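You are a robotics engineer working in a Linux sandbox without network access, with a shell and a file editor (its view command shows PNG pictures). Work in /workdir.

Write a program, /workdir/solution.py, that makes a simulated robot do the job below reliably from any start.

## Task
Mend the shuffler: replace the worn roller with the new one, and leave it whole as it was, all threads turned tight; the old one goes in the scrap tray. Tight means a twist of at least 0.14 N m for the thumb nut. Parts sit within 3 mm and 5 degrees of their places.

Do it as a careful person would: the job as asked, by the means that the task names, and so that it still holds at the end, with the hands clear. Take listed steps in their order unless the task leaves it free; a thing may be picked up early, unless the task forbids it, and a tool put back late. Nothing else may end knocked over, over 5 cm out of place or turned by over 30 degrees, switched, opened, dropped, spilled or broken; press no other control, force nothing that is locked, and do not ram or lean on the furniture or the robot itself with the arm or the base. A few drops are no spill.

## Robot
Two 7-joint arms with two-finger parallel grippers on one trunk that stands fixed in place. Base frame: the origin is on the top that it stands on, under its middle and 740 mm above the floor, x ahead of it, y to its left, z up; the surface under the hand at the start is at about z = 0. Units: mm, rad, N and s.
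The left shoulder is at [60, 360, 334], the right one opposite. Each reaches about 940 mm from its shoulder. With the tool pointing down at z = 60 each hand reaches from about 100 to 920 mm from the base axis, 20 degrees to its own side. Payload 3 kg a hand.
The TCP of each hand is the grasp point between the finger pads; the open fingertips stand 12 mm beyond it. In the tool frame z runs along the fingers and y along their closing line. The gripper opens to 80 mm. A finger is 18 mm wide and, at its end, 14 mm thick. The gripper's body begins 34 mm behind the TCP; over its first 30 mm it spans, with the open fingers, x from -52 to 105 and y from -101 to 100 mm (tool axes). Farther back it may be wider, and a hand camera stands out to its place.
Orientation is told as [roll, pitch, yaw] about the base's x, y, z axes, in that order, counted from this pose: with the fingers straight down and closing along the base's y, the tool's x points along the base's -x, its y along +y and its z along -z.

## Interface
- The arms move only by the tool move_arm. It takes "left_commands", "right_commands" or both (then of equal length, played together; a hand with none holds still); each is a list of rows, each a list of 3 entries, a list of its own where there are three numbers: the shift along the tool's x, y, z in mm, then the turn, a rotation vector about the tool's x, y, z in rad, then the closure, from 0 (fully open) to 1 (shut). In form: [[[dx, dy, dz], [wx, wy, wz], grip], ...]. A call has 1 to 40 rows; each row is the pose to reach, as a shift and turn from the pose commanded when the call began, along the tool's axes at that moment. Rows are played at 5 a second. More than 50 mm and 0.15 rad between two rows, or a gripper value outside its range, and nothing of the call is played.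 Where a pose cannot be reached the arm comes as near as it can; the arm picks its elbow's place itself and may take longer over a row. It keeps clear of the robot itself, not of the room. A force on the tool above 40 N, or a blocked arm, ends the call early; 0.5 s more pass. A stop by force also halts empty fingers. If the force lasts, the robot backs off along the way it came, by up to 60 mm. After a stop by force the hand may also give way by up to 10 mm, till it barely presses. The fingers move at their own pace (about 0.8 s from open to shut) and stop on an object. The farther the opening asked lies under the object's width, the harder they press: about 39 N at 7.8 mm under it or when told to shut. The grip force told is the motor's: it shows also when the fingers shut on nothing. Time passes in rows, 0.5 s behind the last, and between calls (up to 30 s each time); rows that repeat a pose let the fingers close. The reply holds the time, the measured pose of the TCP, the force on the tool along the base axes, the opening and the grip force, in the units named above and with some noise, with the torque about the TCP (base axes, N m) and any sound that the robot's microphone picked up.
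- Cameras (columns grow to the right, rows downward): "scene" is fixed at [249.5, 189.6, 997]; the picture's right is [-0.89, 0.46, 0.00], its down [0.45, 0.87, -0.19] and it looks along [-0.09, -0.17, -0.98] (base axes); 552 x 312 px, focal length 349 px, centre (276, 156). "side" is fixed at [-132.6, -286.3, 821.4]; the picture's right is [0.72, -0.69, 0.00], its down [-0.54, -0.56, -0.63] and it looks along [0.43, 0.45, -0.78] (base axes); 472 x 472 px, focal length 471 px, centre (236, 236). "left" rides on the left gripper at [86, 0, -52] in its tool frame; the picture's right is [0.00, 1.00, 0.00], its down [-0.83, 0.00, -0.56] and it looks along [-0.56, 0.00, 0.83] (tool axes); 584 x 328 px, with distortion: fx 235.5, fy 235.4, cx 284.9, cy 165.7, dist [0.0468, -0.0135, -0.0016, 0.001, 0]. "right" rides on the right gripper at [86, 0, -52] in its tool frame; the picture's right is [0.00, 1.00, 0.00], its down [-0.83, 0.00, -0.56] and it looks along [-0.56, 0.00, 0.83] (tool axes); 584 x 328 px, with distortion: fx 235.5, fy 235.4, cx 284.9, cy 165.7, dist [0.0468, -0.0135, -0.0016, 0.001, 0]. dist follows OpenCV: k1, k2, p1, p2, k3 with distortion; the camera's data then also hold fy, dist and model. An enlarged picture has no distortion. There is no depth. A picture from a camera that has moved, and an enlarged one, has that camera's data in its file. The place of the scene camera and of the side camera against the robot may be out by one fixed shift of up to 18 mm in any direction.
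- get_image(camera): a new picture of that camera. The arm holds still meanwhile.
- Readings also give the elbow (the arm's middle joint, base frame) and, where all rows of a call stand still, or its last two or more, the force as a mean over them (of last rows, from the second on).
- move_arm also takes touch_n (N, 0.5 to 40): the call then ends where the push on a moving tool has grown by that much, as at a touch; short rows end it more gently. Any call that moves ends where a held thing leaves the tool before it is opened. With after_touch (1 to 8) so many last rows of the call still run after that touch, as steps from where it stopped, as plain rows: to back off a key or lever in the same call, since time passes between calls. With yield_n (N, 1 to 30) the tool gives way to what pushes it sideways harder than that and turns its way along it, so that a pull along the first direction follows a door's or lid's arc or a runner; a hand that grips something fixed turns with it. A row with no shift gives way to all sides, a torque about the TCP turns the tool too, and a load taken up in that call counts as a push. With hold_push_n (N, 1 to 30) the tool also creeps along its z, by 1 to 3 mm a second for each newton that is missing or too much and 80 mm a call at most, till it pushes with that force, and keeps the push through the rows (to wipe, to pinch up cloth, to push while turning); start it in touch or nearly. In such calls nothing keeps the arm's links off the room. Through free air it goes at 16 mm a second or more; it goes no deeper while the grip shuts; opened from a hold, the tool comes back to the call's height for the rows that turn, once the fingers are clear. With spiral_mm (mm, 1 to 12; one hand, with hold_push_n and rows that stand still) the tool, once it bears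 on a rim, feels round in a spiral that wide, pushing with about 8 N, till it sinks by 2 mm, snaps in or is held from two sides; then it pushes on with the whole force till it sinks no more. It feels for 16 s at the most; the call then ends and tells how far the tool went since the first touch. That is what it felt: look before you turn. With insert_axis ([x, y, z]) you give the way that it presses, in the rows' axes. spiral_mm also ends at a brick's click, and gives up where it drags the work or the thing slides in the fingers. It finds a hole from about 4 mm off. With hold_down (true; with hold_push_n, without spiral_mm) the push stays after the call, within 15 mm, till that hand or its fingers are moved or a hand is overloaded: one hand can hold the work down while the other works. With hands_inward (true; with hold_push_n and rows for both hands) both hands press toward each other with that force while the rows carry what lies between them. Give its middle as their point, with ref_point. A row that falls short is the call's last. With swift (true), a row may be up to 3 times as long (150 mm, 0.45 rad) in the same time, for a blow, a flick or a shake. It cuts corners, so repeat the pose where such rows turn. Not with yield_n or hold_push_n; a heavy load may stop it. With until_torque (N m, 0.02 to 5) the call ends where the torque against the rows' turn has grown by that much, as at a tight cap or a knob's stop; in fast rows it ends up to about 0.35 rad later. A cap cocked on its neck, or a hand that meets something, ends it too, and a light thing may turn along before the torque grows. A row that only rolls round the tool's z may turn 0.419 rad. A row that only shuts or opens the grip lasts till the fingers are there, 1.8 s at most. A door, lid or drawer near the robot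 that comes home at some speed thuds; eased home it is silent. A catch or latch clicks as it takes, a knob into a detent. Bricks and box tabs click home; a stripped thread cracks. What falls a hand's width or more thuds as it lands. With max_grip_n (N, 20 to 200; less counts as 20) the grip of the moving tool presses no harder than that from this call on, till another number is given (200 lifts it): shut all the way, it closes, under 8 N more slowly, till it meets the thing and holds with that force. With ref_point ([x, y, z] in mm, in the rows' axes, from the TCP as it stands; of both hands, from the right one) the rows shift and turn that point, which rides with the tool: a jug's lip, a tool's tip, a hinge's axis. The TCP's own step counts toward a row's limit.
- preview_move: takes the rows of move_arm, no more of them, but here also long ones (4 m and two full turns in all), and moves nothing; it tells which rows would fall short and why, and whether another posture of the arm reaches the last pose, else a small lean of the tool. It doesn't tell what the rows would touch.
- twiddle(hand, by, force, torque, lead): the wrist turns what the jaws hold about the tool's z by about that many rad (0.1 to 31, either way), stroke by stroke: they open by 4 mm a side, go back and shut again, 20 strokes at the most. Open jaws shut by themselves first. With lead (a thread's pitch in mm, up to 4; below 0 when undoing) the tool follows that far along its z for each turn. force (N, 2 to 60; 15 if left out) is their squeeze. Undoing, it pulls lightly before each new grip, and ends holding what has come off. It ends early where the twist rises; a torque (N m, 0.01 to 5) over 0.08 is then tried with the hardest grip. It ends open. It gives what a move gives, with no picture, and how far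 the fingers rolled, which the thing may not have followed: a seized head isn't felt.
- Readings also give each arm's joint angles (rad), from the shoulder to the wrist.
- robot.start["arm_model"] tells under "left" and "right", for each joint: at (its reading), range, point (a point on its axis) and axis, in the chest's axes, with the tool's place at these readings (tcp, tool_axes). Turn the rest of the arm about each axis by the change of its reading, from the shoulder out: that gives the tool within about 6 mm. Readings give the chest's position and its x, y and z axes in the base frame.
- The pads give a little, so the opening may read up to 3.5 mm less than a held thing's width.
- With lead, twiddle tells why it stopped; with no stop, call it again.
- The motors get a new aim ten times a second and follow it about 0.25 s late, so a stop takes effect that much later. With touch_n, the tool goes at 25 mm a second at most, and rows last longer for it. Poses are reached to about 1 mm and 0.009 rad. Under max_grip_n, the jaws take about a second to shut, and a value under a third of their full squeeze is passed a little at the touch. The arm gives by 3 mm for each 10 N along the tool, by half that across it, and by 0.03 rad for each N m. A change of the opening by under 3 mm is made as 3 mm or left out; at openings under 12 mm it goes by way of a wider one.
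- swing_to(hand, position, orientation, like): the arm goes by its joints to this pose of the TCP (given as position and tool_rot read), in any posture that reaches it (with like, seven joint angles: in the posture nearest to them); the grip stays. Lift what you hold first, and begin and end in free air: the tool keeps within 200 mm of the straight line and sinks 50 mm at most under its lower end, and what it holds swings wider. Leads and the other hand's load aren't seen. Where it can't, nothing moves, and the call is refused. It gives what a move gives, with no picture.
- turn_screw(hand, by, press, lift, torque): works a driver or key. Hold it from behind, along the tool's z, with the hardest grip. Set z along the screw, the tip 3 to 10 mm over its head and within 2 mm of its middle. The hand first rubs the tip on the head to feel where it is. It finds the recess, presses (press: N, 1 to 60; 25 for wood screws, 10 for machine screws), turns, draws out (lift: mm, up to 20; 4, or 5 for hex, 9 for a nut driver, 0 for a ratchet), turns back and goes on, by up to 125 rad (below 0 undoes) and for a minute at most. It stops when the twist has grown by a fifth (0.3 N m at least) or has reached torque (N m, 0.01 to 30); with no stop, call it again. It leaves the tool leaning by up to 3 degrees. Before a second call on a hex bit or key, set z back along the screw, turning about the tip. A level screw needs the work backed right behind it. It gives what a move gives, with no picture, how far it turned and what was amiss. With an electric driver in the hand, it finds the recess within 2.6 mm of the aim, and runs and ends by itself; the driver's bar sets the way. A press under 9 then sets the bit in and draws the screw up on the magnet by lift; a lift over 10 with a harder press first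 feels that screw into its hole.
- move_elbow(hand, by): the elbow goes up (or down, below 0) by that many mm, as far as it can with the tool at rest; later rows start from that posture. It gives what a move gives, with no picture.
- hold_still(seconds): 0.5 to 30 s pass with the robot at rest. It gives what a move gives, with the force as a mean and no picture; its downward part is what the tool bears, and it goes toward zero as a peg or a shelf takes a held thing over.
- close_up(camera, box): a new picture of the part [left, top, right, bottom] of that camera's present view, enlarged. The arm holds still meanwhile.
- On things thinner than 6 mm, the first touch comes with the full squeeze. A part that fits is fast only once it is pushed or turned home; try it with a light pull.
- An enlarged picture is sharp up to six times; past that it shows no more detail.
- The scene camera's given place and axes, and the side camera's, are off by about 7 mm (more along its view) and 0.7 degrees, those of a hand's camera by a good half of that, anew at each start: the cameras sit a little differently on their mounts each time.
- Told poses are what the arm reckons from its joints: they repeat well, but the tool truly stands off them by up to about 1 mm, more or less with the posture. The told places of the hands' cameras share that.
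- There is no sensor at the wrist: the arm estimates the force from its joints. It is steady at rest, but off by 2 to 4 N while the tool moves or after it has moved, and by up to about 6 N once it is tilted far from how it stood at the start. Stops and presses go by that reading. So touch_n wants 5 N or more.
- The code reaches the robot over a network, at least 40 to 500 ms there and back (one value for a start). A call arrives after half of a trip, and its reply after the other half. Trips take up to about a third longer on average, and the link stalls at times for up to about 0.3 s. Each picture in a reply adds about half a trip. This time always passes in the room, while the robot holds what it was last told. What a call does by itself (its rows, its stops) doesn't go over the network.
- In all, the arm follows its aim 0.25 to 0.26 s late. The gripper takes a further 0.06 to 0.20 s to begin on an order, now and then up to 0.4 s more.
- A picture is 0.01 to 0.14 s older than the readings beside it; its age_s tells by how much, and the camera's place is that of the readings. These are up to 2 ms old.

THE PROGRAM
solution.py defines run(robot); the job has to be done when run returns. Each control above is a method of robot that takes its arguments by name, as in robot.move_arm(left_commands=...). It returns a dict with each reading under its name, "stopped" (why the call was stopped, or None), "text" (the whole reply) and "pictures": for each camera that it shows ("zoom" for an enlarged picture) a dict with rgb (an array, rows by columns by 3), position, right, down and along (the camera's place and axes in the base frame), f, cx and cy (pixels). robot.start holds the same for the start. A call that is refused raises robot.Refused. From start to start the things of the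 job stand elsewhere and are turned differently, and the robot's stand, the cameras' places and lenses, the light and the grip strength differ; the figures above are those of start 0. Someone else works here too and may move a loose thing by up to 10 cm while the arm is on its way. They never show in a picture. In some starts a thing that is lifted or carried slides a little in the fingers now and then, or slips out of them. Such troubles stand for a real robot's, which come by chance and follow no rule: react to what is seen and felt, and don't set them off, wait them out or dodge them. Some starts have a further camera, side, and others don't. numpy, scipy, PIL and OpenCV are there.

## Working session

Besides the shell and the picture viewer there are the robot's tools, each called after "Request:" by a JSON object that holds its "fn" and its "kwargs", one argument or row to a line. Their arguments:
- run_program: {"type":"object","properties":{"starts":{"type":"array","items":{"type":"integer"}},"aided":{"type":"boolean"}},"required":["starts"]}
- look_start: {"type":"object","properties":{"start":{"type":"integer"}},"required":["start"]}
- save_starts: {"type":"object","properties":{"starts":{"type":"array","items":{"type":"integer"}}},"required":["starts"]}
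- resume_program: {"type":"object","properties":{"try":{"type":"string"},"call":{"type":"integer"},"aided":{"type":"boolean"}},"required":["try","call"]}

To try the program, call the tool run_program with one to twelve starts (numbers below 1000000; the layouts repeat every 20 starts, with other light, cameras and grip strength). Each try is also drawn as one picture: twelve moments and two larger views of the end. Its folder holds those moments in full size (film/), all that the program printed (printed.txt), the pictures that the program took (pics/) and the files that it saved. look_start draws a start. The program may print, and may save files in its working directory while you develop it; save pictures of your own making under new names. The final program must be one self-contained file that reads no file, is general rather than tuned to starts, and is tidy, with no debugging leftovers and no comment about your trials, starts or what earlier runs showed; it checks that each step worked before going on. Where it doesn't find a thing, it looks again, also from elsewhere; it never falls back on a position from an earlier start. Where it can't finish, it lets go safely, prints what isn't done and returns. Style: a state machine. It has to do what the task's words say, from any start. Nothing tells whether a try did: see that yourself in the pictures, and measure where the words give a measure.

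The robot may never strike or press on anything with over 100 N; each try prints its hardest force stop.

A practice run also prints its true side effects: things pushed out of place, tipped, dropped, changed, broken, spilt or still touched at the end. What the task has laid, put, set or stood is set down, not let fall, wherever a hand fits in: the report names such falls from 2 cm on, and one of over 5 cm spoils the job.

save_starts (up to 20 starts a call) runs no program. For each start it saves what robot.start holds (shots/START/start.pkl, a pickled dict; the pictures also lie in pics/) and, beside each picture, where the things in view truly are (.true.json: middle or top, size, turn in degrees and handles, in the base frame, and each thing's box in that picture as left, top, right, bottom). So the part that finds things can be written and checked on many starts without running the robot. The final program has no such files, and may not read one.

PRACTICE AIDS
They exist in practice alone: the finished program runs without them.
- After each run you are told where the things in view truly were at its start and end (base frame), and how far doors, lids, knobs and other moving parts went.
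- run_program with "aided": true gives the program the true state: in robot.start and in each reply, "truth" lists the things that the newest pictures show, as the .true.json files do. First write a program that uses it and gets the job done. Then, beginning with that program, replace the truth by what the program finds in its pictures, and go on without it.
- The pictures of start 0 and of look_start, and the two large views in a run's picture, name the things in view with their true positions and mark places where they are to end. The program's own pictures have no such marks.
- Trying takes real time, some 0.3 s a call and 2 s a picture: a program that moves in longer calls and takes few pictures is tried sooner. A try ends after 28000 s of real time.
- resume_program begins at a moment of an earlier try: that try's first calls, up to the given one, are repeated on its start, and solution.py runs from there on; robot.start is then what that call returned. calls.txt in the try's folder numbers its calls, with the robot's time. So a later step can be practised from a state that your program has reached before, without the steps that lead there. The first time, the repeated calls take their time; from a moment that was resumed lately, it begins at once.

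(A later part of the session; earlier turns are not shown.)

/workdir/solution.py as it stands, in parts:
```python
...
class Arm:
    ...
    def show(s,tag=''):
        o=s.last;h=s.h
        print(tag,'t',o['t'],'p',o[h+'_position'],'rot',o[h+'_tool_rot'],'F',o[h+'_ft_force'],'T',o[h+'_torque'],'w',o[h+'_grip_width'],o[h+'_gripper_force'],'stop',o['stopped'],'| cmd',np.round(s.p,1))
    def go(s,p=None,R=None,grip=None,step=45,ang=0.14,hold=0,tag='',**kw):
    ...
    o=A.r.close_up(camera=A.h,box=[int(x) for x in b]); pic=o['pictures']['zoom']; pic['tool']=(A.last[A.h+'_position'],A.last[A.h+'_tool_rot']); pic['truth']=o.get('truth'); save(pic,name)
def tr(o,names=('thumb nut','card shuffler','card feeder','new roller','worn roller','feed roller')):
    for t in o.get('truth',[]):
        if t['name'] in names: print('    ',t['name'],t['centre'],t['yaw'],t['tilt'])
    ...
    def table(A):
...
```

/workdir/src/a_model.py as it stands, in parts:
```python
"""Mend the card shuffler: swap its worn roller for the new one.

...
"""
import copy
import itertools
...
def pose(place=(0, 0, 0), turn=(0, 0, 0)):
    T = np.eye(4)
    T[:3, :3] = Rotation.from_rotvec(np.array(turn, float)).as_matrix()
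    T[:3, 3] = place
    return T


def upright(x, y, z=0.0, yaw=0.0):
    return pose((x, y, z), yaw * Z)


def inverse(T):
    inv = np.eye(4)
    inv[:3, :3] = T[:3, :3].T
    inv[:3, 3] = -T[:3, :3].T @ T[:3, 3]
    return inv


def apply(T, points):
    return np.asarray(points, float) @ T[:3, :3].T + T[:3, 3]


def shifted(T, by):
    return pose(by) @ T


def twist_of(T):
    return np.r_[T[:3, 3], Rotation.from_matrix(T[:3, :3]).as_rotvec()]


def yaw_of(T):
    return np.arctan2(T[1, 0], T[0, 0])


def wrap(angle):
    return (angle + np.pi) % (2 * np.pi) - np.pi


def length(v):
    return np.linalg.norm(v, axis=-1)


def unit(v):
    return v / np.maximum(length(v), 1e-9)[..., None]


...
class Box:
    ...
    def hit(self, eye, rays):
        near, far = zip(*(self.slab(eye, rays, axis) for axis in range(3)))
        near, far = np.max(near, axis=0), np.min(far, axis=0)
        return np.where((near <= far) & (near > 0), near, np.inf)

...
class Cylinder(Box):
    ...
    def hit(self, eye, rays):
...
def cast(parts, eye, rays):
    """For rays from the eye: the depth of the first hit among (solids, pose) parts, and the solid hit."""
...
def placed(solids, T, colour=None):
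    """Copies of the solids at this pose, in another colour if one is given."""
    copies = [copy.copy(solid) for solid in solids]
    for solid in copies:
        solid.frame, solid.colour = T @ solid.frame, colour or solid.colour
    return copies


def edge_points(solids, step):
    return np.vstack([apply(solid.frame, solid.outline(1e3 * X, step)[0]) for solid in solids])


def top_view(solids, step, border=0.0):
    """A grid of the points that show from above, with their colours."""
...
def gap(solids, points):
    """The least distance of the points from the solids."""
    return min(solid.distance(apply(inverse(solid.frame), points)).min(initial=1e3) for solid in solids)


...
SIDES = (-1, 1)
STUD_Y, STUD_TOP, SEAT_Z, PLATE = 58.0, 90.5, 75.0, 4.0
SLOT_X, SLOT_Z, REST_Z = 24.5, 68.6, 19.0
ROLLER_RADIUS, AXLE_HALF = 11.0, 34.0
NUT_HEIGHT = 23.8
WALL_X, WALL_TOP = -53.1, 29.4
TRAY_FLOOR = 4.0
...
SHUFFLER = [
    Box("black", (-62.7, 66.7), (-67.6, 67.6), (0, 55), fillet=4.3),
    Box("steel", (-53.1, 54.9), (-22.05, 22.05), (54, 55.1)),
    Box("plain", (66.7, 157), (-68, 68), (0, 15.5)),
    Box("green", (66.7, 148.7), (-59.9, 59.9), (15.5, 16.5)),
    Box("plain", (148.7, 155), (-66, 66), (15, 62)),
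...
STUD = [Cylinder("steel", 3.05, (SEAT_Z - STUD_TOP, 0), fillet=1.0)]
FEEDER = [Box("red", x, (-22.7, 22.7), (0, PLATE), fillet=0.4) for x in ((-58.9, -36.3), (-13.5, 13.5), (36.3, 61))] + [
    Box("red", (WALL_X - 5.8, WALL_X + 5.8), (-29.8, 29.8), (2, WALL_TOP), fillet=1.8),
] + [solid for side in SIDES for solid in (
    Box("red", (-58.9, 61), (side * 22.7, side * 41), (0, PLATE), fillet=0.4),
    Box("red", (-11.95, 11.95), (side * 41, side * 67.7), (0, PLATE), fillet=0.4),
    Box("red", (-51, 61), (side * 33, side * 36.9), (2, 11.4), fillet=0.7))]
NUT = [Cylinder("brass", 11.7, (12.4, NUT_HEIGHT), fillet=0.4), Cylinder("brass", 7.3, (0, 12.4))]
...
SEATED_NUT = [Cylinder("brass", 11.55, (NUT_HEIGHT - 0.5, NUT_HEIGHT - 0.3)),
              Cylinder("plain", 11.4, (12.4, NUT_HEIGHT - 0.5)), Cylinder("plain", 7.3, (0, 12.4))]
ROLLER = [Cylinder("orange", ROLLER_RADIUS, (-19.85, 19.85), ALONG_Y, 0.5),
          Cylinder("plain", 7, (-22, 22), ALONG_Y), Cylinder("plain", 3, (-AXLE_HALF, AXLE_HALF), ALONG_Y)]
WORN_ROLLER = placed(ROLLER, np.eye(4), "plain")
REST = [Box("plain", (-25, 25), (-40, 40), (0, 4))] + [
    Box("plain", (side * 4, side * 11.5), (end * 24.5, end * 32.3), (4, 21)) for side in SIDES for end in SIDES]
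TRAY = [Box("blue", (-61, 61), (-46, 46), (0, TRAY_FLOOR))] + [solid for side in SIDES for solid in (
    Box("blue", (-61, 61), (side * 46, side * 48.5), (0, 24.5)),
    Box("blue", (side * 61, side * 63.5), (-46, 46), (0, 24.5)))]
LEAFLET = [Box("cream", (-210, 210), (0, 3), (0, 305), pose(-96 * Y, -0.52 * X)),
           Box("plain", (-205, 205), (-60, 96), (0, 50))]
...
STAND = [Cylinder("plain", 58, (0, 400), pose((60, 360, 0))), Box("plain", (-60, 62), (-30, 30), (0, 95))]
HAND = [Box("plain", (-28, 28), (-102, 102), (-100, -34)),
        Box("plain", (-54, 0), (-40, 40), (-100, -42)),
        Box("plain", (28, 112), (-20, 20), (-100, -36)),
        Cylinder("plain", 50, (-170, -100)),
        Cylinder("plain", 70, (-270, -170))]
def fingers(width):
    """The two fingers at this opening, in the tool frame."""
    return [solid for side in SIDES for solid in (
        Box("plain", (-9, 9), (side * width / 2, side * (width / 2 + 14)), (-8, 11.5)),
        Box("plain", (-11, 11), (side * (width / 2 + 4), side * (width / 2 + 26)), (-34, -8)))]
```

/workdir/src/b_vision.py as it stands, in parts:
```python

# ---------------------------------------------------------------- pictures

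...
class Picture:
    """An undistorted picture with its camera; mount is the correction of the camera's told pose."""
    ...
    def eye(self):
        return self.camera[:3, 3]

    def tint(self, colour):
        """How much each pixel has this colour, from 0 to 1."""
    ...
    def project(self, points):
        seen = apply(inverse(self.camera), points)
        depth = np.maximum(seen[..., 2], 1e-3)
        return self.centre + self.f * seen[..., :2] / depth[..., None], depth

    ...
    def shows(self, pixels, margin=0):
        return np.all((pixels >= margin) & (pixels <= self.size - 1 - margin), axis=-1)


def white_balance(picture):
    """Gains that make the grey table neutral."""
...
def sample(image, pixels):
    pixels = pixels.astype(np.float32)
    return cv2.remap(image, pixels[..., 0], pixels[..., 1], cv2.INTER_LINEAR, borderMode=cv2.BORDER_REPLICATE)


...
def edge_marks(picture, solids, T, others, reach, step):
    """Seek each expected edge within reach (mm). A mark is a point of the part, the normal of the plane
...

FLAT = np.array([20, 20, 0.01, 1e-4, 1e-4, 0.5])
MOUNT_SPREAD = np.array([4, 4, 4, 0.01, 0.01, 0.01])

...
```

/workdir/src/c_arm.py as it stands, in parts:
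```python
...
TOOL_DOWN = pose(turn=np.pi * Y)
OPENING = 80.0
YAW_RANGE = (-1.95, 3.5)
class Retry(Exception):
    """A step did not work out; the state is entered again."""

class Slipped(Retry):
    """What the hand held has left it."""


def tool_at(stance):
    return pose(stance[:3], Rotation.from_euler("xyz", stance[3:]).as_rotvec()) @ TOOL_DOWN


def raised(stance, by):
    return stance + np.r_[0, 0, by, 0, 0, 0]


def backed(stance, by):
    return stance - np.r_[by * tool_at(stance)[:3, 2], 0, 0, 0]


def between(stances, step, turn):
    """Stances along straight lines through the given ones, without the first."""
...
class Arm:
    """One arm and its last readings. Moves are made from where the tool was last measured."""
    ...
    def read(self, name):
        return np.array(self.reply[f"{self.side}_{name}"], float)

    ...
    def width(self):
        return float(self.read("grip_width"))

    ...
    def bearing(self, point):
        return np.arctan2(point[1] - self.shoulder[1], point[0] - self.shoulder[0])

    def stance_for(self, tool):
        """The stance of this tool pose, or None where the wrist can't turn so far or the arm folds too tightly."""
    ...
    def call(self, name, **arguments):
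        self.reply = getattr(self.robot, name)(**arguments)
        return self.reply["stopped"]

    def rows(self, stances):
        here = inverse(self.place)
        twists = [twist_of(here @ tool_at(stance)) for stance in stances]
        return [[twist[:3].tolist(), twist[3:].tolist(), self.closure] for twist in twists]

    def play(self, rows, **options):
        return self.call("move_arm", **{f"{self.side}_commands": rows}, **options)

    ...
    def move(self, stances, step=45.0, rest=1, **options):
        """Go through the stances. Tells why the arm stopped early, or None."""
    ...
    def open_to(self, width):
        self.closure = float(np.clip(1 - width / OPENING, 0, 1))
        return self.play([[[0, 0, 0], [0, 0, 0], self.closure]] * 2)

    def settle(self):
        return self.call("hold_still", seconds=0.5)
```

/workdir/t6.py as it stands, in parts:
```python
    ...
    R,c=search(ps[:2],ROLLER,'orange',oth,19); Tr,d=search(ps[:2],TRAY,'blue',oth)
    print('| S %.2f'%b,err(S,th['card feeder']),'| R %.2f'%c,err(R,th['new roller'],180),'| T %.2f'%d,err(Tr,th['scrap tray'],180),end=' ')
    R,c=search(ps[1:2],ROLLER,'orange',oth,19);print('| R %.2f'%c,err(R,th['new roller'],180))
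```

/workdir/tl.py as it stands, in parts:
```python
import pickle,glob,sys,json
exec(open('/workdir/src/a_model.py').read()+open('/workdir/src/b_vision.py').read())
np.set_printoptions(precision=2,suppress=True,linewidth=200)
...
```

View /workdir/v/b.png

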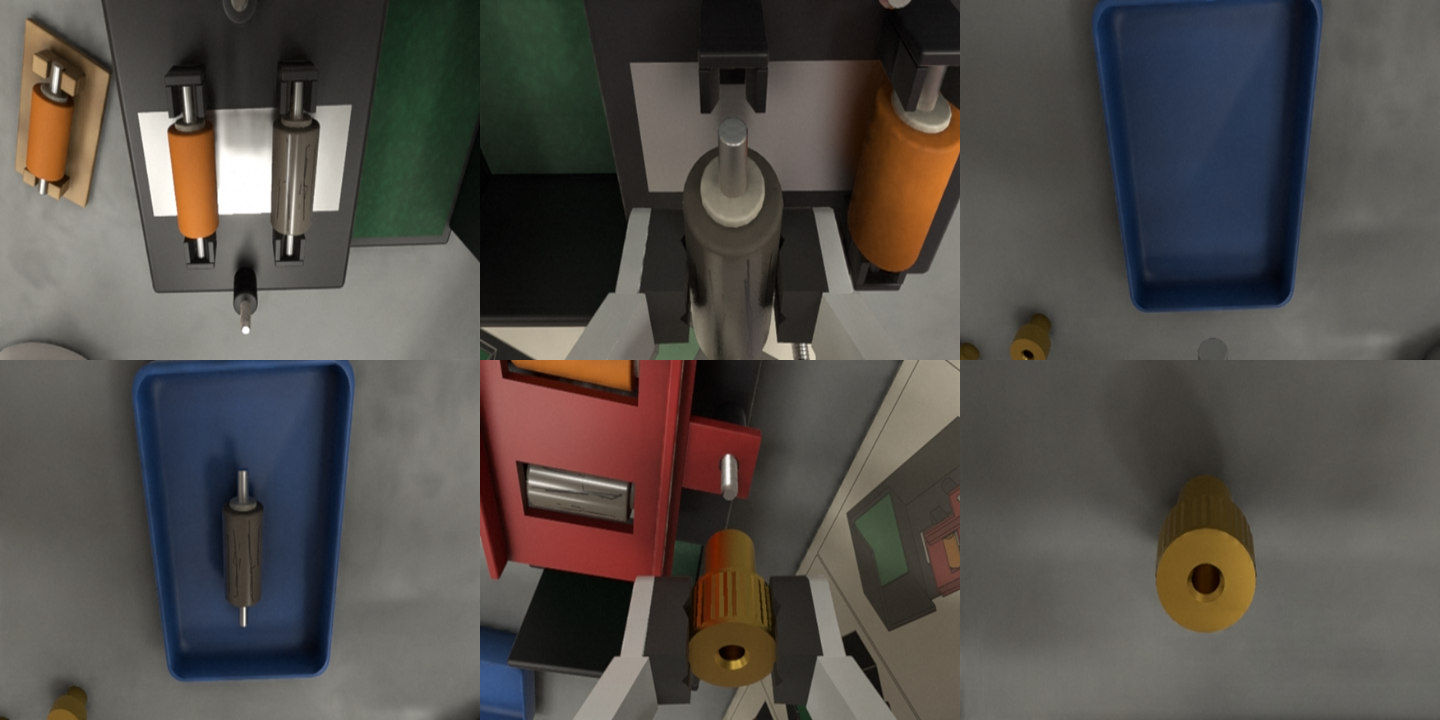

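```bash
cd /workdir && python3 - <<'EOF'
import re
s=open('src/b_vision.py').read()
s=s.replace("MOUNT_SPREAD = np.array([4, 4, 4, 0.01, 0.01, 0.01])","MOUNT_SPREAD = np.array([3.5, 3.5, 5.5, 0.005, 0.005, 0.005])")
s=s.replace("FLAT = np.array([20, 20, 0.01, 1e-4, 1e-4, 0.5])","FLAT = np.array([20, 20, 0.5, 0.002, 0.002, 0.5])")
open('src/b_vision.py','w').write(s)
s=open('src/c_arm.py').read()
s=s.replace('''class Slipped(Retry):
    """What the hand held has left it."""


''','')
open('src/c_arm.py','w').write(s)
EOF
cat > src/d_world.py <<'EOF'


# ---------------------------------------------------------------- what is known of the things

class Thing:
    """A part. Its pose is told in the frame of its carrier: another thing, the arm, or the table (None)."""

    def __init__(self, name, solids, key=None, level=0.0, carrier=None, local=None):
        self.name, self.key, self.level = name, key, level
        self.carrier, self.local = carrier, local
        self.shape(solids)

    def shape(self, solids):
        self.solids = solids
        corners = edge_points(solids, 10)
        step = max(3.0, np.ptp(corners, axis=0).max() / 30)
        top, colours = top_view(solids, step)
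        self.cloud = np.vstack([edge_points(solids, step), top[colours != "table"]])

    @property
    def known(self):
        return self.local is not None and getattr(self.carrier, "known", True)

    @property
    def place(self):
        return self.local if self.carrier is None else self.carrier.place @ self.local

    def put(self, place, carrier=None):
        self.carrier = carrier
        self.local = place if carrier is None else inverse(carrier.place) @ place


CAMERA_TILT = 0.598
HUB = np.array([340.0, 20.0])
LOOKOUTS = [(320, -120, 1.3), (320, 130, 1.3), (360, 260, 0.3), (380, -260, 2.2), (430, 400, 1.3), (250, 20, 0.3)]


class Worker:
    """The right arm with its camera: looks, measures, and moves clear of what it knows."""

    def __init__(self, robot):
        self.robot, self.arm = robot, Arm(robot, "right")
        self.things, self.held_width = [], 0.0
        self.gains, self.mount = np.ones(3), np.eye(4)
        self.lens = Picture(robot.start["pictures"]["right"], self.gains)
        self.told_camera = inverse(self.arm.place) @ self.lens.told
        self.stand = edge_points(STAND, 12)
        self.stand = np.vstack([self.stand] + [self.stand[self.stand[:, 2] == 0] + z * Z for z in range(20, 400, 20)])
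        self.stand = self.stand[(self.stand[:, 2] < 100) | (self.stand[:, 1] > 200)]

    # ------------------------------------------------------------ keeping clear

    @property
    def held(self):
        return next((thing for thing in self.things if thing.carrier is self.arm), None)

    def around(self, without=()):
        return [thing for thing in self.things if thing.known and thing not in without and thing is not self.held]

    def parts(self, without=()):
        return [(thing.solids, thing.place) for thing in self.around(without)]

    def hand_parts(self, tool, without=()):
        parts = [(fingers(self.arm.width), tool)]
        if self.held and self.held not in without:
            parts.append((self.held.solids, tool @ self.held.local))
        return parts

    def obstacles(self, without=()):
        return np.vstack([self.stand] + [apply(thing.place, thing.cloud) for thing in self.around(without)])

    def clear(self, stances, obstacles, margin, width=None):
        """Whether the fingers keep this margin from the obstacles and the table, and the hand 4 mm more.
        The load counts with the fingers, unless these are to be taken at another width."""
        tips = fingers(self.arm.width if width is None else width)
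        if self.held and width is None:
            tips += placed(self.held.solids, self.held.local)
        groups = [(solids, edge_points(solids, 40), need) for solids, need in ((HAND, margin + 4), (tips, margin))]
        for stance in stances:
            tool = tool_at(stance)
            near = apply(inverse(tool), obstacles[length(obstacles - stance[:3]) < 300])
            for solids, corners, need in groups:
                inside = np.all((near > corners.min(axis=0) - 40) & (near < corners.max(axis=0) + 40), axis=1)
                if apply(tool, corners)[:, 2].min() < need or gap(solids, near[inside]) < need:
                    return False
        return True

    def route(self, goal, onward=()):
        """A clear way up, across and down to the goal from which the arm also reaches the onward stances."""
        start, obstacles = self.arm.stance, self.obstacles()
        base, previews = max(start[2], goal[2]), 0
        for rise, swerve in ((0, 0), (30, 0), (60, 0), (100, 0), (60, 120), (150, 0), (150, 160), (240, 0), (240, 160)):
            up, over = raised(start, base + rise - start[2]), raised(goal, base + rise - goal[2])
            for stance in (up, over):
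                stance[:2] += unit(HUB - stance[:2]) * min(swerve, length(HUB - stance[:2]))
            path = [up, over, goal]
            if ((previews == 0 or swerve)
                    and self.clear(between([up, over], 20, 0.2), obstacles, 10)
                    and self.clear(between([over, goal], 15, 0.2), obstacles, 3)
                    and (not swerve or self.clear(between([start, up], 15, 0.2), obstacles, 3))):
                previews += 1
                if self.arm.reaches(path + list(onward)):
                    return path
        return None

    def go(self, stances, **options):
        stopped = self.arm.move(stances, **options)
        self.check_load()
        if stopped:
            raise Retry(f"the arm stopped on its way: {stopped}")

    def check_load(self):
        thing = self.held
        if thing and self.arm.width < self.held_width - 4:
            place = thing.place
            thing.put(upright(*place[:2, 3], thing.level, yaw_of(place)))
            raise Retry(f"the {thing.name} slipped out of the fingers")

    def visit(self, options, tries=60):
        """Go to the first of the options that can be reached. Each is a list of stances, of which only the
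        first is gone to, and a tag that the caller gets back."""
        for stances, tag in itertools.islice(options, tries):
            path = self.route(stances[0], stances[1:])
            if path:
                self.go(path)
                return tag
        raise Retry("there is no clear way there")

    # ------------------------------------------------------------ looking

    def camera_at(self, tool):
        """The hand camera's geometry with the tool at this pose."""
        self.lens.camera = tool @ self.told_camera @ self.mount
        return self.lens

    def snap(self, points=None, margin=12.0):
        """A picture of the hand camera, enlarged on these points if any are given."""
        self.arm.settle()
        self.check_load()
        lens = self.camera_at(self.arm.place)
        low, high = np.zeros(2), lens.size
        if points is not None:
            pixels, depth = lens.project(points)
            border = margin * lens.f / max(depth.min(), 50)
            low = np.clip(pixels.min(axis=0) - border, 0, lens.size - 60)
            high = np.clip(pixels.max(axis=0) + border, low + 60, lens.size)
        reply = self.robot.close_up(camera="right", box=[int(v) for v in (*low, *high)])
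        return Picture(reply["pictures"]["zoom"], self.gains, self.mount)

    def lookout(self, x, y, yaw):
        stance = np.array([x, y, 480, 0, 0.4, yaw])
        stance[:3] -= tool_at(stance)[:3, :3] @ self.told_camera[:3, 3]
        self.visit([([stance], None)])
        return self.snap()

    def fixed_views(self):
        """Pictures of the cameras that stand in the room."""
        for name, raw in self.robot.start["pictures"].items():
            if name not in ("left", "right"):
                raw = self.robot.close_up(camera=name, box=[0, 0, *raw["rgb"].shape[1::-1]])["pictures"]["zoom"]
                yield Picture(raw, white_balance(Picture(raw, 1.0)))

    def viewpoints(self, thing, taken):
        """Stances from which the camera sees the thing, best first: near the present yaw, far from those taken."""
        points, obstacles, options = self.focus(thing), self.obstacles(), []
        distance, yaw = 135 + 0.4 * np.ptp(points, axis=0)[:2].max(), self.arm.stance[5]
        for turn, pitch, ahead, aside, further in itertools.product(
                np.arange(-8, 8) * np.pi / 8, (0, 0.35, -0.3, 0.65), (0.3, 0.05), (0, 0.5, -0.5), (1, 1.4)):
            crowding = sum(max(0, 1.5 - abs(wrap(yaw + turn - other))) for other in taken)
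            cost = 0.4 * abs(turn) + 2 * crowding + 1.5 * abs(pitch) + 2 * (0.3 - ahead) + abs(aside) + 2 * further
            options.append((cost, yaw + turn, pitch, ahead, aside, further))
        for _, turn, pitch, ahead, aside, further in sorted(options):
            tool = tool_at(np.array([0, 0, 0, 0, pitch, turn]))
            sight = unit(np.array([-np.sin(CAMERA_TILT - ahead), aside, np.cos(CAMERA_TILT - ahead)]))
            tool[:3, 3] = points.mean(axis=0) - apply(tool, self.told_camera[:3, 3] + further * distance * sight)
            stance = self.arm.stance_for(tool)
            if stance is None or not self.clear([stance], obstacles, 10):
                continue
            lens = self.camera_at(tool)
            screens = self.parts(self.family(thing)) + self.hand_parts(tool) + [(STAND, np.eye(4))]
            free = cast(screens, lens.eye, points - lens.eye)[0] > 0.95
            if np.mean(lens.shows(lens.project(points)[0], 8) & free) > 0.75:
                yield [stance], None

    def view(self, thing, taken):
        """A picture of the thing from a side that is not yet among those taken."""
        self.visit(self.viewpoints(thing, taken))
        taken.append(self.arm.stance[5])
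        return self.snap(self.focus(thing))

    def family(self, thing):
        return [thing] + [other for other in self.things if other.carrier is thing]

    def model(self, thing):
        """The thing's solids together with those of what it carries."""
        return thing.solids + [solid for other in self.family(thing)[1:] for solid in placed(other.solids, other.local)]

    def focus(self, thing):
        """Points on the thing that a picture of it should show."""
        cloud = thing.cloud[np.abs(thing.cloud[:, 0]) < 67]
        cloud = cloud[cloud[:, 2] > cloud[:, 2].max() - 40]
        return apply(thing.place, cloud[::len(cloud) // 60 + 1])

    def fit_thing(self, thing, pictures, guess, **options):
        others = self.parts(self.family(thing)) + self.hand_parts(self.arm.place)
        return fit(pictures, self.model(thing), guess, others=others, **options)

    def spot(self, thing, pictures):
        """Search pictures, each by itself, for a thing that stands on the table. Tells whether it was found."""
        solids = self.model(thing)
        key = "red" if any(solid.colour == "red" for solid in solids) else thing.key
        hits = [search([picture], solids, key, self.parts(self.family(thing)), thing.level) for picture in pictures]
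        found, score = max(hits, key=lambda hit: hit[1])
        if score > 0.45:
            thing.put(found)
        return score > 0.45

    def find(self, thing):
        """Look all over the table for the thing, until a picture shows it."""
        lookouts = (self.lookout(*spot) for spot in LOOKOUTS)
        for picture in itertools.chain(itertools.islice(lookouts, 3), self.fixed_views(), lookouts):
            if self.spot(thing, [picture]):
                return
        raise Retry(f"the {thing.name} is not to be seen")

    def confirm(self, thing, picture, earlier=()):
        """Whether the picture shows the thing where it was; if so its pose is refined."""
        found, share, _ = self.fit_thing(thing, [picture], thing.place)
        points = self.focus(thing)
        moved = length(apply(found @ inverse(thing.place), points) - points).max()
        if share < 0.45 or (earlier and moved > 2.5):
            return False
        if earlier:
            found, _, _ = self.fit_thing(thing, [*earlier, picture], found, reaches=(2, 1, 1))
        thing.put(upright(*found[:3, 3], yaw_of(found)))
        return True

    def measure(self, thing, views=2):
        """Measure a thing that stands on the table from several sides; seek it where it has moved."""
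        for attempt in range(4):
            pictures, taken = [], []
            while len(pictures) < views:
                picture = self.view(thing, taken)
                if not self.confirm(thing, picture, pictures):
                    break
                pictures.append(picture)
            else:
                return pictures
            if not self.spot(thing, [self.snap()]) or attempt == 2:
                self.find(thing)
        raise Retry(f"the {thing.name} could not be measured")
EOF
cat > src/e_hands.py <<'EOF'


# ---------------------------------------------------------------- taking, laying and seating parts

HOVER = 35.0
IN_HAND = np.array([4, 0.2, 4, 0.003, 0.2, 0.003])


class Grip:
    """A way to hold a part: the tool's pose in the part's frame, and the widths round the part and on it.
    A roller may be taken with a lean round its own axis, which is the same hold."""

    def __init__(self, tool, opening, width, lean=0.0):
        self.tool, self.opening, self.width, self.lean = tool, opening, width, lean

    def on(self, place):
        return place @ pose(turn=self.lean * Y) @ self.tool


class Handler(Worker):

    def approach(self, tool, obstacles, width, hover=HOVER):
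        """The hover and the goal for this tool pose, if the way between them is clear."""
        goal = self.arm.stance_for(tool)
        if goal is not None:
            above = raised(goal, hover) if self.held else backed(goal, hover)
            if self.clear(between([above, goal], 12, 1), obstacles, 1, width):
                return [above, goal]
        return None

    def aim(self, tool):
        """The stance of a tool pose near the present one."""
        here = self.arm.stance
        goal = np.r_[tool[:3, 3], Rotation.from_matrix((tool @ TOOL_DOWN)[:3, :3]).as_euler("xyz")]
        goal[5] = here[5] + wrap(goal[5] - here[5])
        return goal

    def feel(self, goal, force=5.0, step=3.0):
        """Go slowly toward the goal until something is in the way; a stop that doesn't repeat is passed."""
        for _ in range(4):
            before = self.arm.stance
            stopped = self.arm.move([goal], step=step, rest=0, touch_n=force)
            self.check_load()
            after = self.arm.stance
            if not stopped or length((after - before)[:3]) < 1 or length((after - goal)[:3]) < 5:
                break
        return length((after - goal)[:3])

    def reach_round(self, thing, grips):
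        """Bring the open fingers round the thing with the first of the grips that can be had."""
        base = thing.carrier or thing
        pictures = self.measure(base)
        obstacles = self.obstacles([thing])
        self.arm.open_to(grips[0].opening)
        options = ((self.approach(grip.on(thing.place), obstacles, grip.opening), grip) for grip in grips)
        grip = self.visit(option for option in options if option[0])
        if abs(self.arm.width - grip.opening) > 3:
            self.arm.open_to(grip.opening)
        if not self.confirm(base, self.snap(self.focus(base)), pictures):
            raise Retry(f"the {base.name} is not where it was")
        goal = self.aim(grip.on(thing.place))
        self.go([backed(goal, 20)], rest=0)
        if self.feel(goal, force=7.0, step=5.0) > 2.5:
            self.withdraw()
            raise Retry(f"the fingers met something at the {thing.name}")
        return grip

    def hold(self, thing, grip):
        """Note that the shut fingers hold the thing, which they have centred and squared."""
        error = twist_of(inverse(self.arm.place) @ grip.on(thing.place))
        for load in self.family(thing)[1:]:
            load.put(load.place)
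        thing.carrier, thing.local = self.arm, pose(error[:3] * (1, 0, 1), error[3:] * Y) @ inverse(grip.tool)
        self.held_width = self.arm.width

    def take(self, thing, grips):
        grip = self.reach_round(thing, grips)
        self.arm.open_to(0)
        if abs(self.arm.width - grip.width) > 3:
            self.release(grip.opening)
            raise Retry(f"the fingers did not get the {thing.name}")
        self.hold(thing, grip)
        if self.feel(raised(self.arm.stance, 22), force=12.0, step=4.0) > 8:
            raise Retry(f"the {thing.name} sticks")
        self.go([raised(self.arm.stance, 20)])
        return grip

    def withdraw(self):
        self.go([backed(self.arm.stance, HOVER + 10)])

    def release(self, opening):
        self.arm.open_to(min(opening, OPENING))
        self.withdraw()

    def check_hold(self, picture=None):
        """Measure how the held thing sits in the fingers."""
        thing = self.held
        picture = picture or self.snap(apply(thing.place, thing.cloud))
        tool = self.arm.place
        found, share, _ = fit([picture], placed(thing.solids, thing.local), tool, IN_HAND,
                              self.parts() + self.hand_parts(tool, [thing]), reaches=(5, 3, 2, 1, 1))
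        if share > 0.45:
            thing.put(found @ thing.local, self.arm)
        return share > 0.45

    def free_spots(self, thing):
        """Points of the table with room for the thing and the hand, the handiest first."""
        obstacles = self.obstacles()
        room = length(thing.cloud[:, :2]).max() + 50 + 0.4 * obstacles[:, 2]
        spots = np.array([(x, y) for x in range(240, 560, 20) for y in range(-420, 200, 20)], float)
        spots = spots[length(spots - self.arm.shoulder[:2]) > 330]
        for spot in spots[np.argsort(length(spots - HUB))]:
            if np.all(length(obstacles[:, :2] - spot) > room):
                yield spot

    def layings(self, spot, level, tilts):
        """Tool poses that lay the held thing over the spot with its lowest point on this level."""
        thing = self.held
        turns = sorted(np.arange(-6, 6) * np.pi / 6, key=abs)
        for tilt, turn in itertools.product(tilts, turns):
            place = upright(*spot, 0, yaw_of(thing.place) + turn) @ pose(turn=tilt * X)
            place[2, 3] = level - apply(place, thing.cloud)[:, 2].min()
            yield place @ inverse(thing.local)

    def lay(self, tools, check=lambda: True):
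        """Set the held thing down with the first of the tool poses that can be had."""
        thing, obstacles, opening = self.held, self.obstacles(), self.held_width + 12
        options = ((self.approach(tool, obstacles, opening, 45), tool) for tool in tools)
        goal = self.aim(self.visit(option for option in options if option[0]))
        if not check():
            raise Retry(f"the place for the {thing.name} has changed")
        self.go([raised(goal, 12)], rest=0)
        if self.feel(raised(goal, -5)) > 11:
            self.go([raised(self.arm.stance, 30)])
            raise Retry(f"something is in the way of the {thing.name}")
        place = thing.place
        thing.put(upright(*place[:2, 3], thing.level, yaw_of(place)))
        self.release(opening)

    def lay_aside(self, tilts=(0,)):
        spots = itertools.islice(self.free_spots(self.held), 0, None, 5)
        self.lay(tool for spot in spots for tool in self.layings(spot, 0.0, tilts))

    def seat(self, base, seats, entry, tolerance):
        """Lower the held thing into the first of its seats on the base that can be had. The thing enters
        the seat this far above it, and sits when it is within the tolerance of its height."""
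        thing = self.held
        pictures = self.measure(base)
        self.check_hold()
        obstacles = self.obstacles()
        options = ((self.approach(base.place @ seat @ inverse(thing.local), obstacles, self.held_width, entry + 25), seat)
                   for seat in seats)
        seat = self.visit(option for option in options if option[0])
        picture = self.snap()
        if not self.confirm(base, picture, pictures):
            raise Retry(f"the {base.name} is not where it was")
        self.check_hold()
        goal = self.aim(base.place @ seat @ inverse(thing.local))
        for height in (entry + 14, entry + 4):
            self.go([raised(goal, height)], rest=0)
        self.feel(raised(goal, -4), step=2.0)
        if self.arm.stance[2] - goal[2] > tolerance:
            down = self.arm.place[:3, :3].T @ -Z
            self.arm.play(self.arm.rows([self.arm.stance]), hold_push_n=8, spiral_mm=3, insert_axis=down.tolist())
            self.check_load()
        if self.arm.stance[2] - goal[2] > tolerance:
            self.go([raised(self.arm.stance, 25)])
            raise Retry(f"the {thing.name} does not go into its seat")
        return seat
EOF
cat > src/f_job.py <<'EOF'


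# ---------------------------------------------------------------- the job

def from_above(x, z, yaw, pitch=0.0, back=0.0):
    """The tool over a point of a part, drawn back along its own axis."""
    return tool_at(np.array([x, 0, z, 0, pitch, yaw])) @ pose(-back * Z)


QUARTERS = (np.pi / 2, -np.pi / 2)
NUT_GRIPS = [Grip(from_above(0, NUT_HEIGHT, yaw), 38, 21) for yaw in np.arange(12) * np.pi / 6]
FEEDER_GRIPS = [Grip(from_above(WALL_X, WALL_TOP - 8, yaw), 36, 12) for yaw in QUARTERS]
ROLLER_GRIPS = [Grip(from_above(0, 0, yaw, pitch, 5), 38, 21, lean)
                for pitch, leans in ((0, (0, 0.2, -0.2)), (0.2, (0, 0.2, -0.2)), (-0.2, (0, 0.2, -0.2)))
                for lean in leans for yaw in QUARTERS]
# Holds for a roller that lies where the hand can't stand upright; it is laid down and taken anew.
AWKWARD_GRIPS = [Grip(from_above(0, 0, yaw, 0, 5), OPENING, 2 * AXLE_HALF, lean)
                 for lean in (0, 0.3, -0.3, 0.55, -0.55) for yaw in (0, np.pi)] + [
    Grip(from_above(0, 0, yaw, pitch, 7), 38, 21, lean)
    for pitch in (-0.32, 0.45, 0.6, 0.72) for lean in (0, 0.2, -0.2) for yaw in QUARTERS] + [
    Grip(from_above(0, 0, yaw, 0, 7), OPENING, 2 * AXLE_HALF, lean) for lean in (0.8, -0.8) for yaw in (0, np.pi)]

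FEEDER_SEAT = pose(SEAT_Z * Z)
NUT_SEATS = [pose((0, side * STUD_Y, SEAT_Z + PLATE)) for side in SIDES]
THREAD_LENGTH, LEAD_IN, PITCH = 6.5, 5.0, 1.0
TIGHT = 0.22
PARKING = [(420, 560, 0.5), (250, 720, 1.1), (60, 770, 1.57), (-140, 710, 2.1)]
ATTEMPTS = 8


class State(enum.Enum):
    """The steps, each with what it has to get done."""
    PARK = "moving the left arm out of the way"
    SURVEY = "finding the things"
    CALIBRATE = "measuring the shuffler"
    UNSCREW = "taking off the thumb nuts"
    OPEN = "taking off the card feeder"
    SCRAP = "putting the worn roller in the scrap tray"
    FIT_ROLLER = "fitting the new roller"
    CLOSE = "putting the card feeder back"
    SCREW = "screwing the thumb nuts tight"
    LEAVE = "taking the hand away"
    DONE = "nothing"


class Job(Handler):

    def __init__(self, robot):
        super().__init__(robot)
        studs = [solid for side in SIDES for solid in placed(STUD, pose((0, side * STUD_Y, STUD_TOP)))]
        self.shuffler = Thing("shuffler", SHUFFLER + studs, "green")
        self.feeder = Thing("card feeder", FEEDER, "red", 0.0, self.shuffler, FEEDER_SEAT)
        self.nuts = [Thing("thumb nut", SEATED_NUT, "brass", 0.0, self.shuffler, seat) for seat in NUT_SEATS]
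        self.worn, self.sound = (Thing(name, WORN_ROLLER, None, ROLLER_RADIUS, self.shuffler, pose((x, 0, SLOT_Z)))
                                 for name, x in (("worn roller", SLOT_X), ("sound roller", -SLOT_X)))
        self.new = Thing("new roller", ROLLER, "orange", REST_Z)
        self.rest = Thing("roller rest", REST, None, 0.0, self.new, pose(-REST_Z * Z))
        self.tray = Thing("scrap tray", TRAY, "blue")
        self.leaflet = Thing("leaflet", LEAFLET, "cream")
        self.things = [self.shuffler, self.feeder, *self.nuts, self.worn, self.sound, self.new, self.rest,
                       self.tray, self.leaflet]
        self.slot, self.loose_nut = None, None

    def run(self):
        state, failures = State.PARK, collections.Counter()
        while state is not State.DONE:
            try:
                state = getattr(self, state.name.lower())()
            except (Retry, self.robot.Refused) as trouble:
                print(f"While {state.value}: {trouble}.")
                failures[state] += 1
                if failures[state] >= ATTEMPTS:
                    return self.give_up(state)
        print("The shuffler is mended.")

    def give_up(self, state):
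        states = list(State)
        print("Not done:", "; ".join(step.value for step in states[states.index(state):-2]) + ".")
        try:
            if self.held:
                self.lay_aside((0, 0.15, -0.15))
            self.leave()
        except (Retry, self.robot.Refused) as trouble:
            print(f"The hand could not be cleared: {trouble}.")

    def handiest(self, thing, grips):
        """The grips in the order of how little the wrist has to turn for them."""
        yaw = self.arm.bearing(thing.place[:3, 3]) + np.mean(YAW_RANGE)
        return sorted(grips, key=lambda grip: abs(wrap(yaw_of(grip.on(thing.place) @ TOOL_DOWN) - yaw)))

    # ------------------------------------------------------------ the states

    def park(self):
        left = Arm(self.robot, "left")
        above = left.stance
        above[2] = 400
        stopped = left.move([above] + [np.array([x, y, 400, 0, 0, yaw]) for x, y, yaw in PARKING])
        if stopped:
            raise Retry(stopped)
        self.go([raised(self.arm.stance, 400 - self.arm.stance[2])])
        return State.SURVEY

    def survey(self):
        self.gains = self.gains * white_balance(self.lookout(*LOOKOUTS[0]))
        pictures = [self.snap()] + [self.lookout(*spot) for spot in LOOKOUTS[1:3]]
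        found, score = search(pictures[:2], LEAFLET, "cream", yaws=np.radians(np.arange(-150, -29, 15)))
        if score > 0.3:
            self.leaflet.put(fit(pictures[:2], LEAFLET, found, 3 * FLAT, reaches=(30, 20, 12, 8))[0])
        for thing in (self.shuffler, self.tray, self.new):
            if not self.spot(thing, pictures):
                self.find(thing)
        return State.CALIBRATE

    def calibrate(self):
        """Measure the shuffler from all round, and with it how the camera sits on the hand."""
        shuffler, pictures, taken = self.shuffler, [], []
        for _ in range(4):
            pictures.append(self.view(shuffler, taken))
            found, share, _ = self.fit_thing(shuffler, pictures[-1:], shuffler.place, spread=FLAT * (1, 1, 10, 1, 1, 1),
                                             reaches=(14, 9, 6, 4, 2, 1))
            if share < 0.45:
                self.find(shuffler)
                raise Retry("the shuffler is not where it was")
            shuffler.put(upright(*found[:2, 3], 0, yaw_of(found)))
        found, share, mount = self.fit_thing(shuffler, pictures, shuffler.place, mount=self.mount,
                                             reaches=(12, 8, 5, 3, 2, 1, 1))
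        if share < 0.55:
            raise Retry("the views of the shuffler do not agree")
        self.mount = mount
        shuffler.put(found)
        return State.UNSCREW

    def unscrew(self):
        if not self.held:
            nut = next((nut for nut in self.nuts if nut.carrier is self.shuffler), None)
            if nut is None:
                return State.OPEN
            self.turn_off(nut)
        self.lay_aside()
        return State.UNSCREW

    def turn_off(self, nut):
        grip = self.reach_round(nut, self.handiest(nut, NUT_GRIPS))
        for _ in range(6):
            self.arm.call("twiddle", hand="right", by=-31, force=20, lead=-PITCH)
            if self.arm.read("gripper_force") > 5:
                break
        else:
            self.withdraw()
            raise Retry("a thumb nut does not come off")
        self.arm.open_to(0)
        nut.shape(NUT)
        nut.carrier, nut.local, self.held_width = self.arm, inverse(grip.tool), self.arm.width
        self.go([raised(self.arm.stance, 30)])

    def open(self):
        if self.feeder.carrier is self.shuffler:
            self.take(self.feeder, self.handiest(self.feeder, FEEDER_GRIPS))
        if self.held:
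            self.lay_aside()
        return State.SCRAP

    def tell_rollers(self):
        """Of the two rollers in the shuffler, the sound one is orange."""
        picture, tints = self.measure(self.shuffler, 1)[0], []
        for roller in (self.worn, self.sound):
            crest = apply(roller.place, [(0, y, ROLLER_RADIUS / 2) for y in range(-12, 13, 2)])
            tints.append(sample(picture.tint("orange"), picture.project(crest)[0][None]).mean())
        if abs(tints[0] - tints[1]) < 0.3:
            raise Retry("the rollers look alike")
        if tints[0] > tints[1]:
            self.worn.local, self.sound.local = self.sound.local, self.worn.local
        self.sound.shape(ROLLER)
        self.slot = self.worn.local

    def scrap(self):
        if self.slot is None:
            self.tell_rollers()
        if not self.held:
            self.take(self.worn, self.handiest(self.worn, ROLLER_GRIPS[:2]))
        pictures = self.measure(self.tray, 1)
        self.lay(self.layings(self.tray.place[:2, 3], TRAY_FLOOR, (0, 0.2, -0.2, 0.35, -0.35)),
                 lambda: self.confirm(self.tray, self.snap(), pictures))
        self.worn.put(shifted(self.worn.place, TRAY_FLOOR * Z), self.tray)
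        return State.FIT_ROLLER

    def fit_roller(self):
        if not self.held:
            grip = self.take(self.new, ROLLER_GRIPS + AWKWARD_GRIPS)
            self.new.level = ROLLER_RADIUS
            if grip not in ROLLER_GRIPS:
                self.lay_aside((0, 0.15, -0.15))
                return State.FIT_ROLLER
        self.seat(self.shuffler, [self.slot, self.slot @ pose(turn=np.pi * Z)], 9.5, 2.5)
        self.new.carrier, self.new.local = self.shuffler, self.slot
        self.release(36)
        return State.CLOSE

    def close(self):
        if not self.held:
            seat = self.shuffler.place @ FEEDER_SEAT
            obstacles = self.obstacles()
            self.take(self.feeder, [grip for grip in self.handiest(self.feeder, FEEDER_GRIPS)
                                    if self.approach(grip.on(seat), obstacles, grip.opening)])
        self.seat(self.shuffler, [FEEDER_SEAT], STUD_TOP - SEAT_Z, 2.5)
        self.feeder.carrier, self.feeder.local = self.shuffler, FEEDER_SEAT
        self.release(30)
        return State.SCREW

    def screw(self):
        nut = self.held or next((nut for nut in self.nuts if nut.carrier is None), None)
        if nut is None:
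            return State.LEAVE
        seat = NUT_SEATS[self.nuts.index(nut)]
        if not self.held:
            self.take(nut, self.handiest(nut, NUT_GRIPS))
        self.seat(self.shuffler, [seat @ upright(0, 0, THREAD_LENGTH, turn) for turn in np.arange(12) * np.pi / 6],
                  LEAD_IN, 2.5)
        nut.shape(SEATED_NUT)
        nut.carrier, nut.local = self.shuffler, seat
        for _ in range(6):
            if self.arm.call("twiddle", hand="right", by=31, force=20, lead=PITCH, torque=TIGHT):
                break
        self.arm.closure = 1 - self.arm.width / OPENING
        self.release(38)
        return State.SCREW

    def leave(self):
        self.go([raised(self.arm.stance, max(0.0, 220 - self.arm.stance[2]))])
        return State.DONE


def run(robot):
    Job(robot).run()
EOF
sed -i 's/^import copy$/import collections\nimport copy\nimport enum/' src/a_model.py
cat > dev.py <<'EOF'


# ================================================================ development only
import time as _time, pickle as _pickle, sys as _sys, traceback as _tb
np.set_printoptions(precision=2, suppress=True, linewidth=220)
_log = open('log.txt', 'w', buffering=1)
_state = dict(n=0, t=0, truth={})
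def log(*a): print('%7.1f' % _state['t'], *a, file=_log)
def _show(T): return np.r_[T[:3, 3], np.degrees(Rotation.from_matrix(T[:3, :3]).as_euler('xyz'))].round(1)
class _Robot:
    def __init__(s, r): s._r = r; s.start = r.start; s.Refused = r.Refused; s.count = 0
    def __getattr__(s, name):
        f = getattr(s._r, name)
        def g(**kw):
            s.count += 1
            o = f(**kw); _state['t'] = o.get('t', _state['t'])
            short = {k: (len(v) if k.endswith('commands') else v) for k, v in kw.items()}
            if name == 'preview_move':
                if 'fall short' in o['text']: log('   preview', o['text'][:170].replace('\n', ' '))
                return o
            if name == 'close_up':
                _state['raw'] = o['pictures']['zoom']
                if o.get('truth'):
                    _state['truth'] = o['truth']
                    log('      truth', '; '.join('%s %s %s/%s' % (t['name'], [int(v) for v in t.get('centre', t.get('top'))], t['yaw'], t.get('tilt')) for t in o['truth'] if t['name'] != 'leaflet'))
                return o
            extra = ' | '.join(o['text'].split('chest axes')[-1].split('\n')[1:])
            if name != 'hold_still' or extra:
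                log('   #%d' % s.count, name, short, '->', o['right_position'], o['right_tool_rot'], 'F', o['right_ft_force'], 'w', o['right_grip_width'], o['right_gripper_force'], 'el', [int(v) for v in o['right_elbow']], ('>> ' + extra[:400]) if extra else '', ('STOP ' + o['stopped'][:60]) if o['stopped'] else '')
            return o
        return g
def _overlay(pic, solids, T, others):
    sc = 1.5
    im = cv2.resize((np.clip(pic.rgb, 0, 1) ** .8 * 255).astype('u1')[..., ::-1], None, fx=sc, fy=sc, interpolation=cv2.INTER_CUBIC).copy()
    P, N, w = edge_marks(pic, solids, T, others, 1.0, 1.5)
    if len(P):
        m = (apply(inverse(pic.camera) @ T, P) * N).sum(1)
        for a, ww, mm in zip(pic.project(apply(T, P))[0], w, m):
            c = (255, 0, 255) if ww < .3 else (0, 255, 0) if abs(mm) < .3 else (0, 255, 255) if abs(mm) < .7 else (255, 128, 0)
            cv2.circle(im, tuple(int(x) for x in np.round(((a + .5) * sc - .5) * 8)), 8, c, -1, cv2.LINE_AA, 3)
    return im
_fit = fit
def fit(pictures, solids, guess, spread=FLAT, others=(), reaches=(6, 4, 2, 1, 1), mount=None):
    t0 = _time.process_time()
    T, share, m = _fit(pictures, solids, guess, spread, others, reaches, mount)
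    _state['n'] += 1; n = _state['n']
    who = _sys._getframe(1).f_locals.get('thing'); who = who.name if who else '?'
    log(' fit%03d' % n, who, _sys._getframe(2).f_code.co_name, 'pics', len(pictures), 'share %.2f' % share, _show(T), 'd', (twist_of(inverse(guess) @ T) * [1, 1, 1, 57.3, 57.3, 57.3]).round(2), '' if m is None else 'mount %s' % (twist_of(m) * [1, 1, 1, 57.3, 57.3, 57.3]), '%.1fs' % (_time.process_time() - t0))
    if len(pictures) == 1 or mount is not None:
        cv2.imwrite('fit%03d.jpg' % n, _overlay(pictures[-1], solids, T, others), [cv2.IMWRITE_JPEG_QUALITY, 85])
        if share < 0.55 or spread is IN_HAND:
            p = pictures[-1]
            _pickle.dump(dict(raw=p.raw, gains=p.gains, camera=p.camera, guess=guess, T=T, spread=spread, reaches=reaches,
                              solids=[(type(s).__name__, vars(s)) for s in solids],
                              others=[([(type(s).__name__, vars(s)) for s in so], U) for so, U in others]), open('fit%03d.pkl' % n, 'wb'))
    return T, share, m
_init = Picture.__init__
def _pinit(self, raw, gains, mount=np.eye(4)):
    _init(self, raw, gains, mount); self.raw, self.gains = raw, gains
Picture.__init__ = _pinit
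_search = search
def search(pictures, solids, key, *a, **k):
    t0 = _time.process_time()
    T, score = _search(pictures, solids, key, *a, **k)
    log(' search', key, '%.2f' % score, None if T is None else _show(T), '%.1fs' % (_time.process_time() - t0))
    return T, score
def _wrap(name):
    f = getattr(Job, name)
    def g(self, *a, **k):
        log('==', name.upper(), *[x.name for x in a if isinstance(x, Thing)])
        try:
            r = f(self, *a, **k)
        except Exception as e:
            log('!!', name, repr(e)); raise
        if isinstance(r, Grip): log('   grip', _show(r.tool @ TOOL_DOWN), r.opening, r.lean)
        return r
    setattr(Job, name, g)
for _n in [s.name.lower() for s in State if s is not State.DONE] + ['reach_round', 'lay', 'seat', 'find']: _wrap(_n)
_feel = Handler.feel
def _feel2(self, goal, *a, **k):
    log('   feel from err', (self.arm.stance - goal).round(3)); r = _feel(self, goal, *a, **k); log('   feel end err', (self.arm.stance - goal).round(3)); return r
Handler.feel = _feel2
def run(robot):
    try:
        Job(_Robot(robot)).run()
    except Exception:
        log(_tb.format_exc()); print(_tb.format_exc()[-600:])
EOF
cat > mk.sh <<'EOF'
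#!/bin/bash
cd /workdir; cat src/*.py > final.py; python3 -m pyflakes final.py 2>/dev/null
if [ "$1" = final ]; then cp final.py solution.py; else cat final.py dev.py $1 > solution.py; fi
python3 -c "import ast;ast.parse(open('solution.py').read())"; wc -l final.py
EOF
chmod +x mk.sh; ./mk.sh; python3 - <<'EOF'
import pickle,time
exec(open('/workdir/final.py').read())
class R: start=pickle.load(open('/workdir/shots/0/start.pkl','rb'))
j=Job(R); print(j.arm.stance, j.told_camera.round(2), [len(t.cloud) for t in j.things], len(j.stand))
j.shuffler.put(upright(308,178,0,np.radians(-84))); j.new.put(upright(296,302,19,np.radians(-112))); j.tray.put(upright(205,-150,0,-np.pi/2)); j.leaflet.put(upright(560,22,0,-np.pi/2))
for th in (j.shuffler,j.new,j.tray):
    t=time.time(); print(th.name,[s[0][0].round(2) for s in itertools.islice(j.viewpoints(th,[]),2)],time.time()-t)
for th,gs in ((j.nuts[0],NUT_GRIPS),(j.feeder,FEEDER_GRIPS),(j.new,ROLLER_GRIPS+AWKWARD_GRIPS)):
    t=time.time(); ob=j.obstacles([th]); print(th.name,[int(j.approach(g.on(th.place),ob,g.opening) is not None) for g in gs],time.time()-t)
print(list(itertools.islice(j.free_spots(j.nuts[0]),3)),list(itertools.islice(j.free_spots(j.feeder),3)))
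j.feeder.put(upright(400,-250)); [n.put(upright(400,-40-50*k)) for k,n in enumerate(j.nuts)]
ob=j.obstacles([j.worn]); print([int(j.approach(g.on(j.worn.place),ob,g.opening) is not None) for g in ROLLER_GRIPS])
EOF
```

```text
1279 final.py
[4.84300000e+02 3.26000000e+01 3.67100000e+02 0.00000000e+00
 0.00000000e+00 1.11022302e-16] [[ -0.    -0.83  -0.56  86.2 ]
 [  1.    -0.    -0.     0.4 ]
 [  0.    -0.56   0.83 -51.2 ]
 [  0.     0.     0.     1.  ]] [1525, 1375, 189, 189, 319, 319, 319, 835, 1437, 799] 934
shuffler [array([334.04, 176.49, 191.79,   0.  ,  -0.  ,   0.  ]), array([331.61, 165.06, 191.79,   0.  ,   0.  ,  -0.39])] 0.010824441909790039
new roller [array([334.27, 301.67, 124.05,   0.  ,  -0.  ,   0.  ]), array([331.45, 316.63, 124.05,   0.  ,   0.  ,   0.39])] 0.016955137252807617
scrap tray [array([240.69, -67.14, 115.79,   0.  ,  -0.  ,   0.  ]), array([ 276.36, -150.23,  116.02,    0.  ,    0.35,    0.  ])] 0.014290094375610352
thumb nut [0, 0, 1, 1, 1, 1, 1, 1, 1, 1, 1, 1] 0.06184792518615723
card feeder [1, 1] 0.011156797409057617
new roller [0, 0, 0, 0, 0, 0, 0, 0, 0, 0, 0, 0, 0, 0, 0, 0, 0, 0, 0, 0, 0, 0, 1, 0, 0, 0, 0, 0, 0, 0, 0, 0, 0, 0, 0, 0, 0, 0, 0, 0, 0, 0, 0, 0, 0, 0, 0, 0, 0, 0, 0, 0, 0, 0, 0, 0] 0.2002573013305664
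[array([360., -60.]), array([380., -60.]), array([340., -80.])] [array([ 400., -300.]), array([ 400., -320.]), array([ 420., -320.])]
[1, 1, 0, 0, 0, 0, 1, 1, 0, 0, 0, 0, 1, 1, 0, 0, 0, 0]
```

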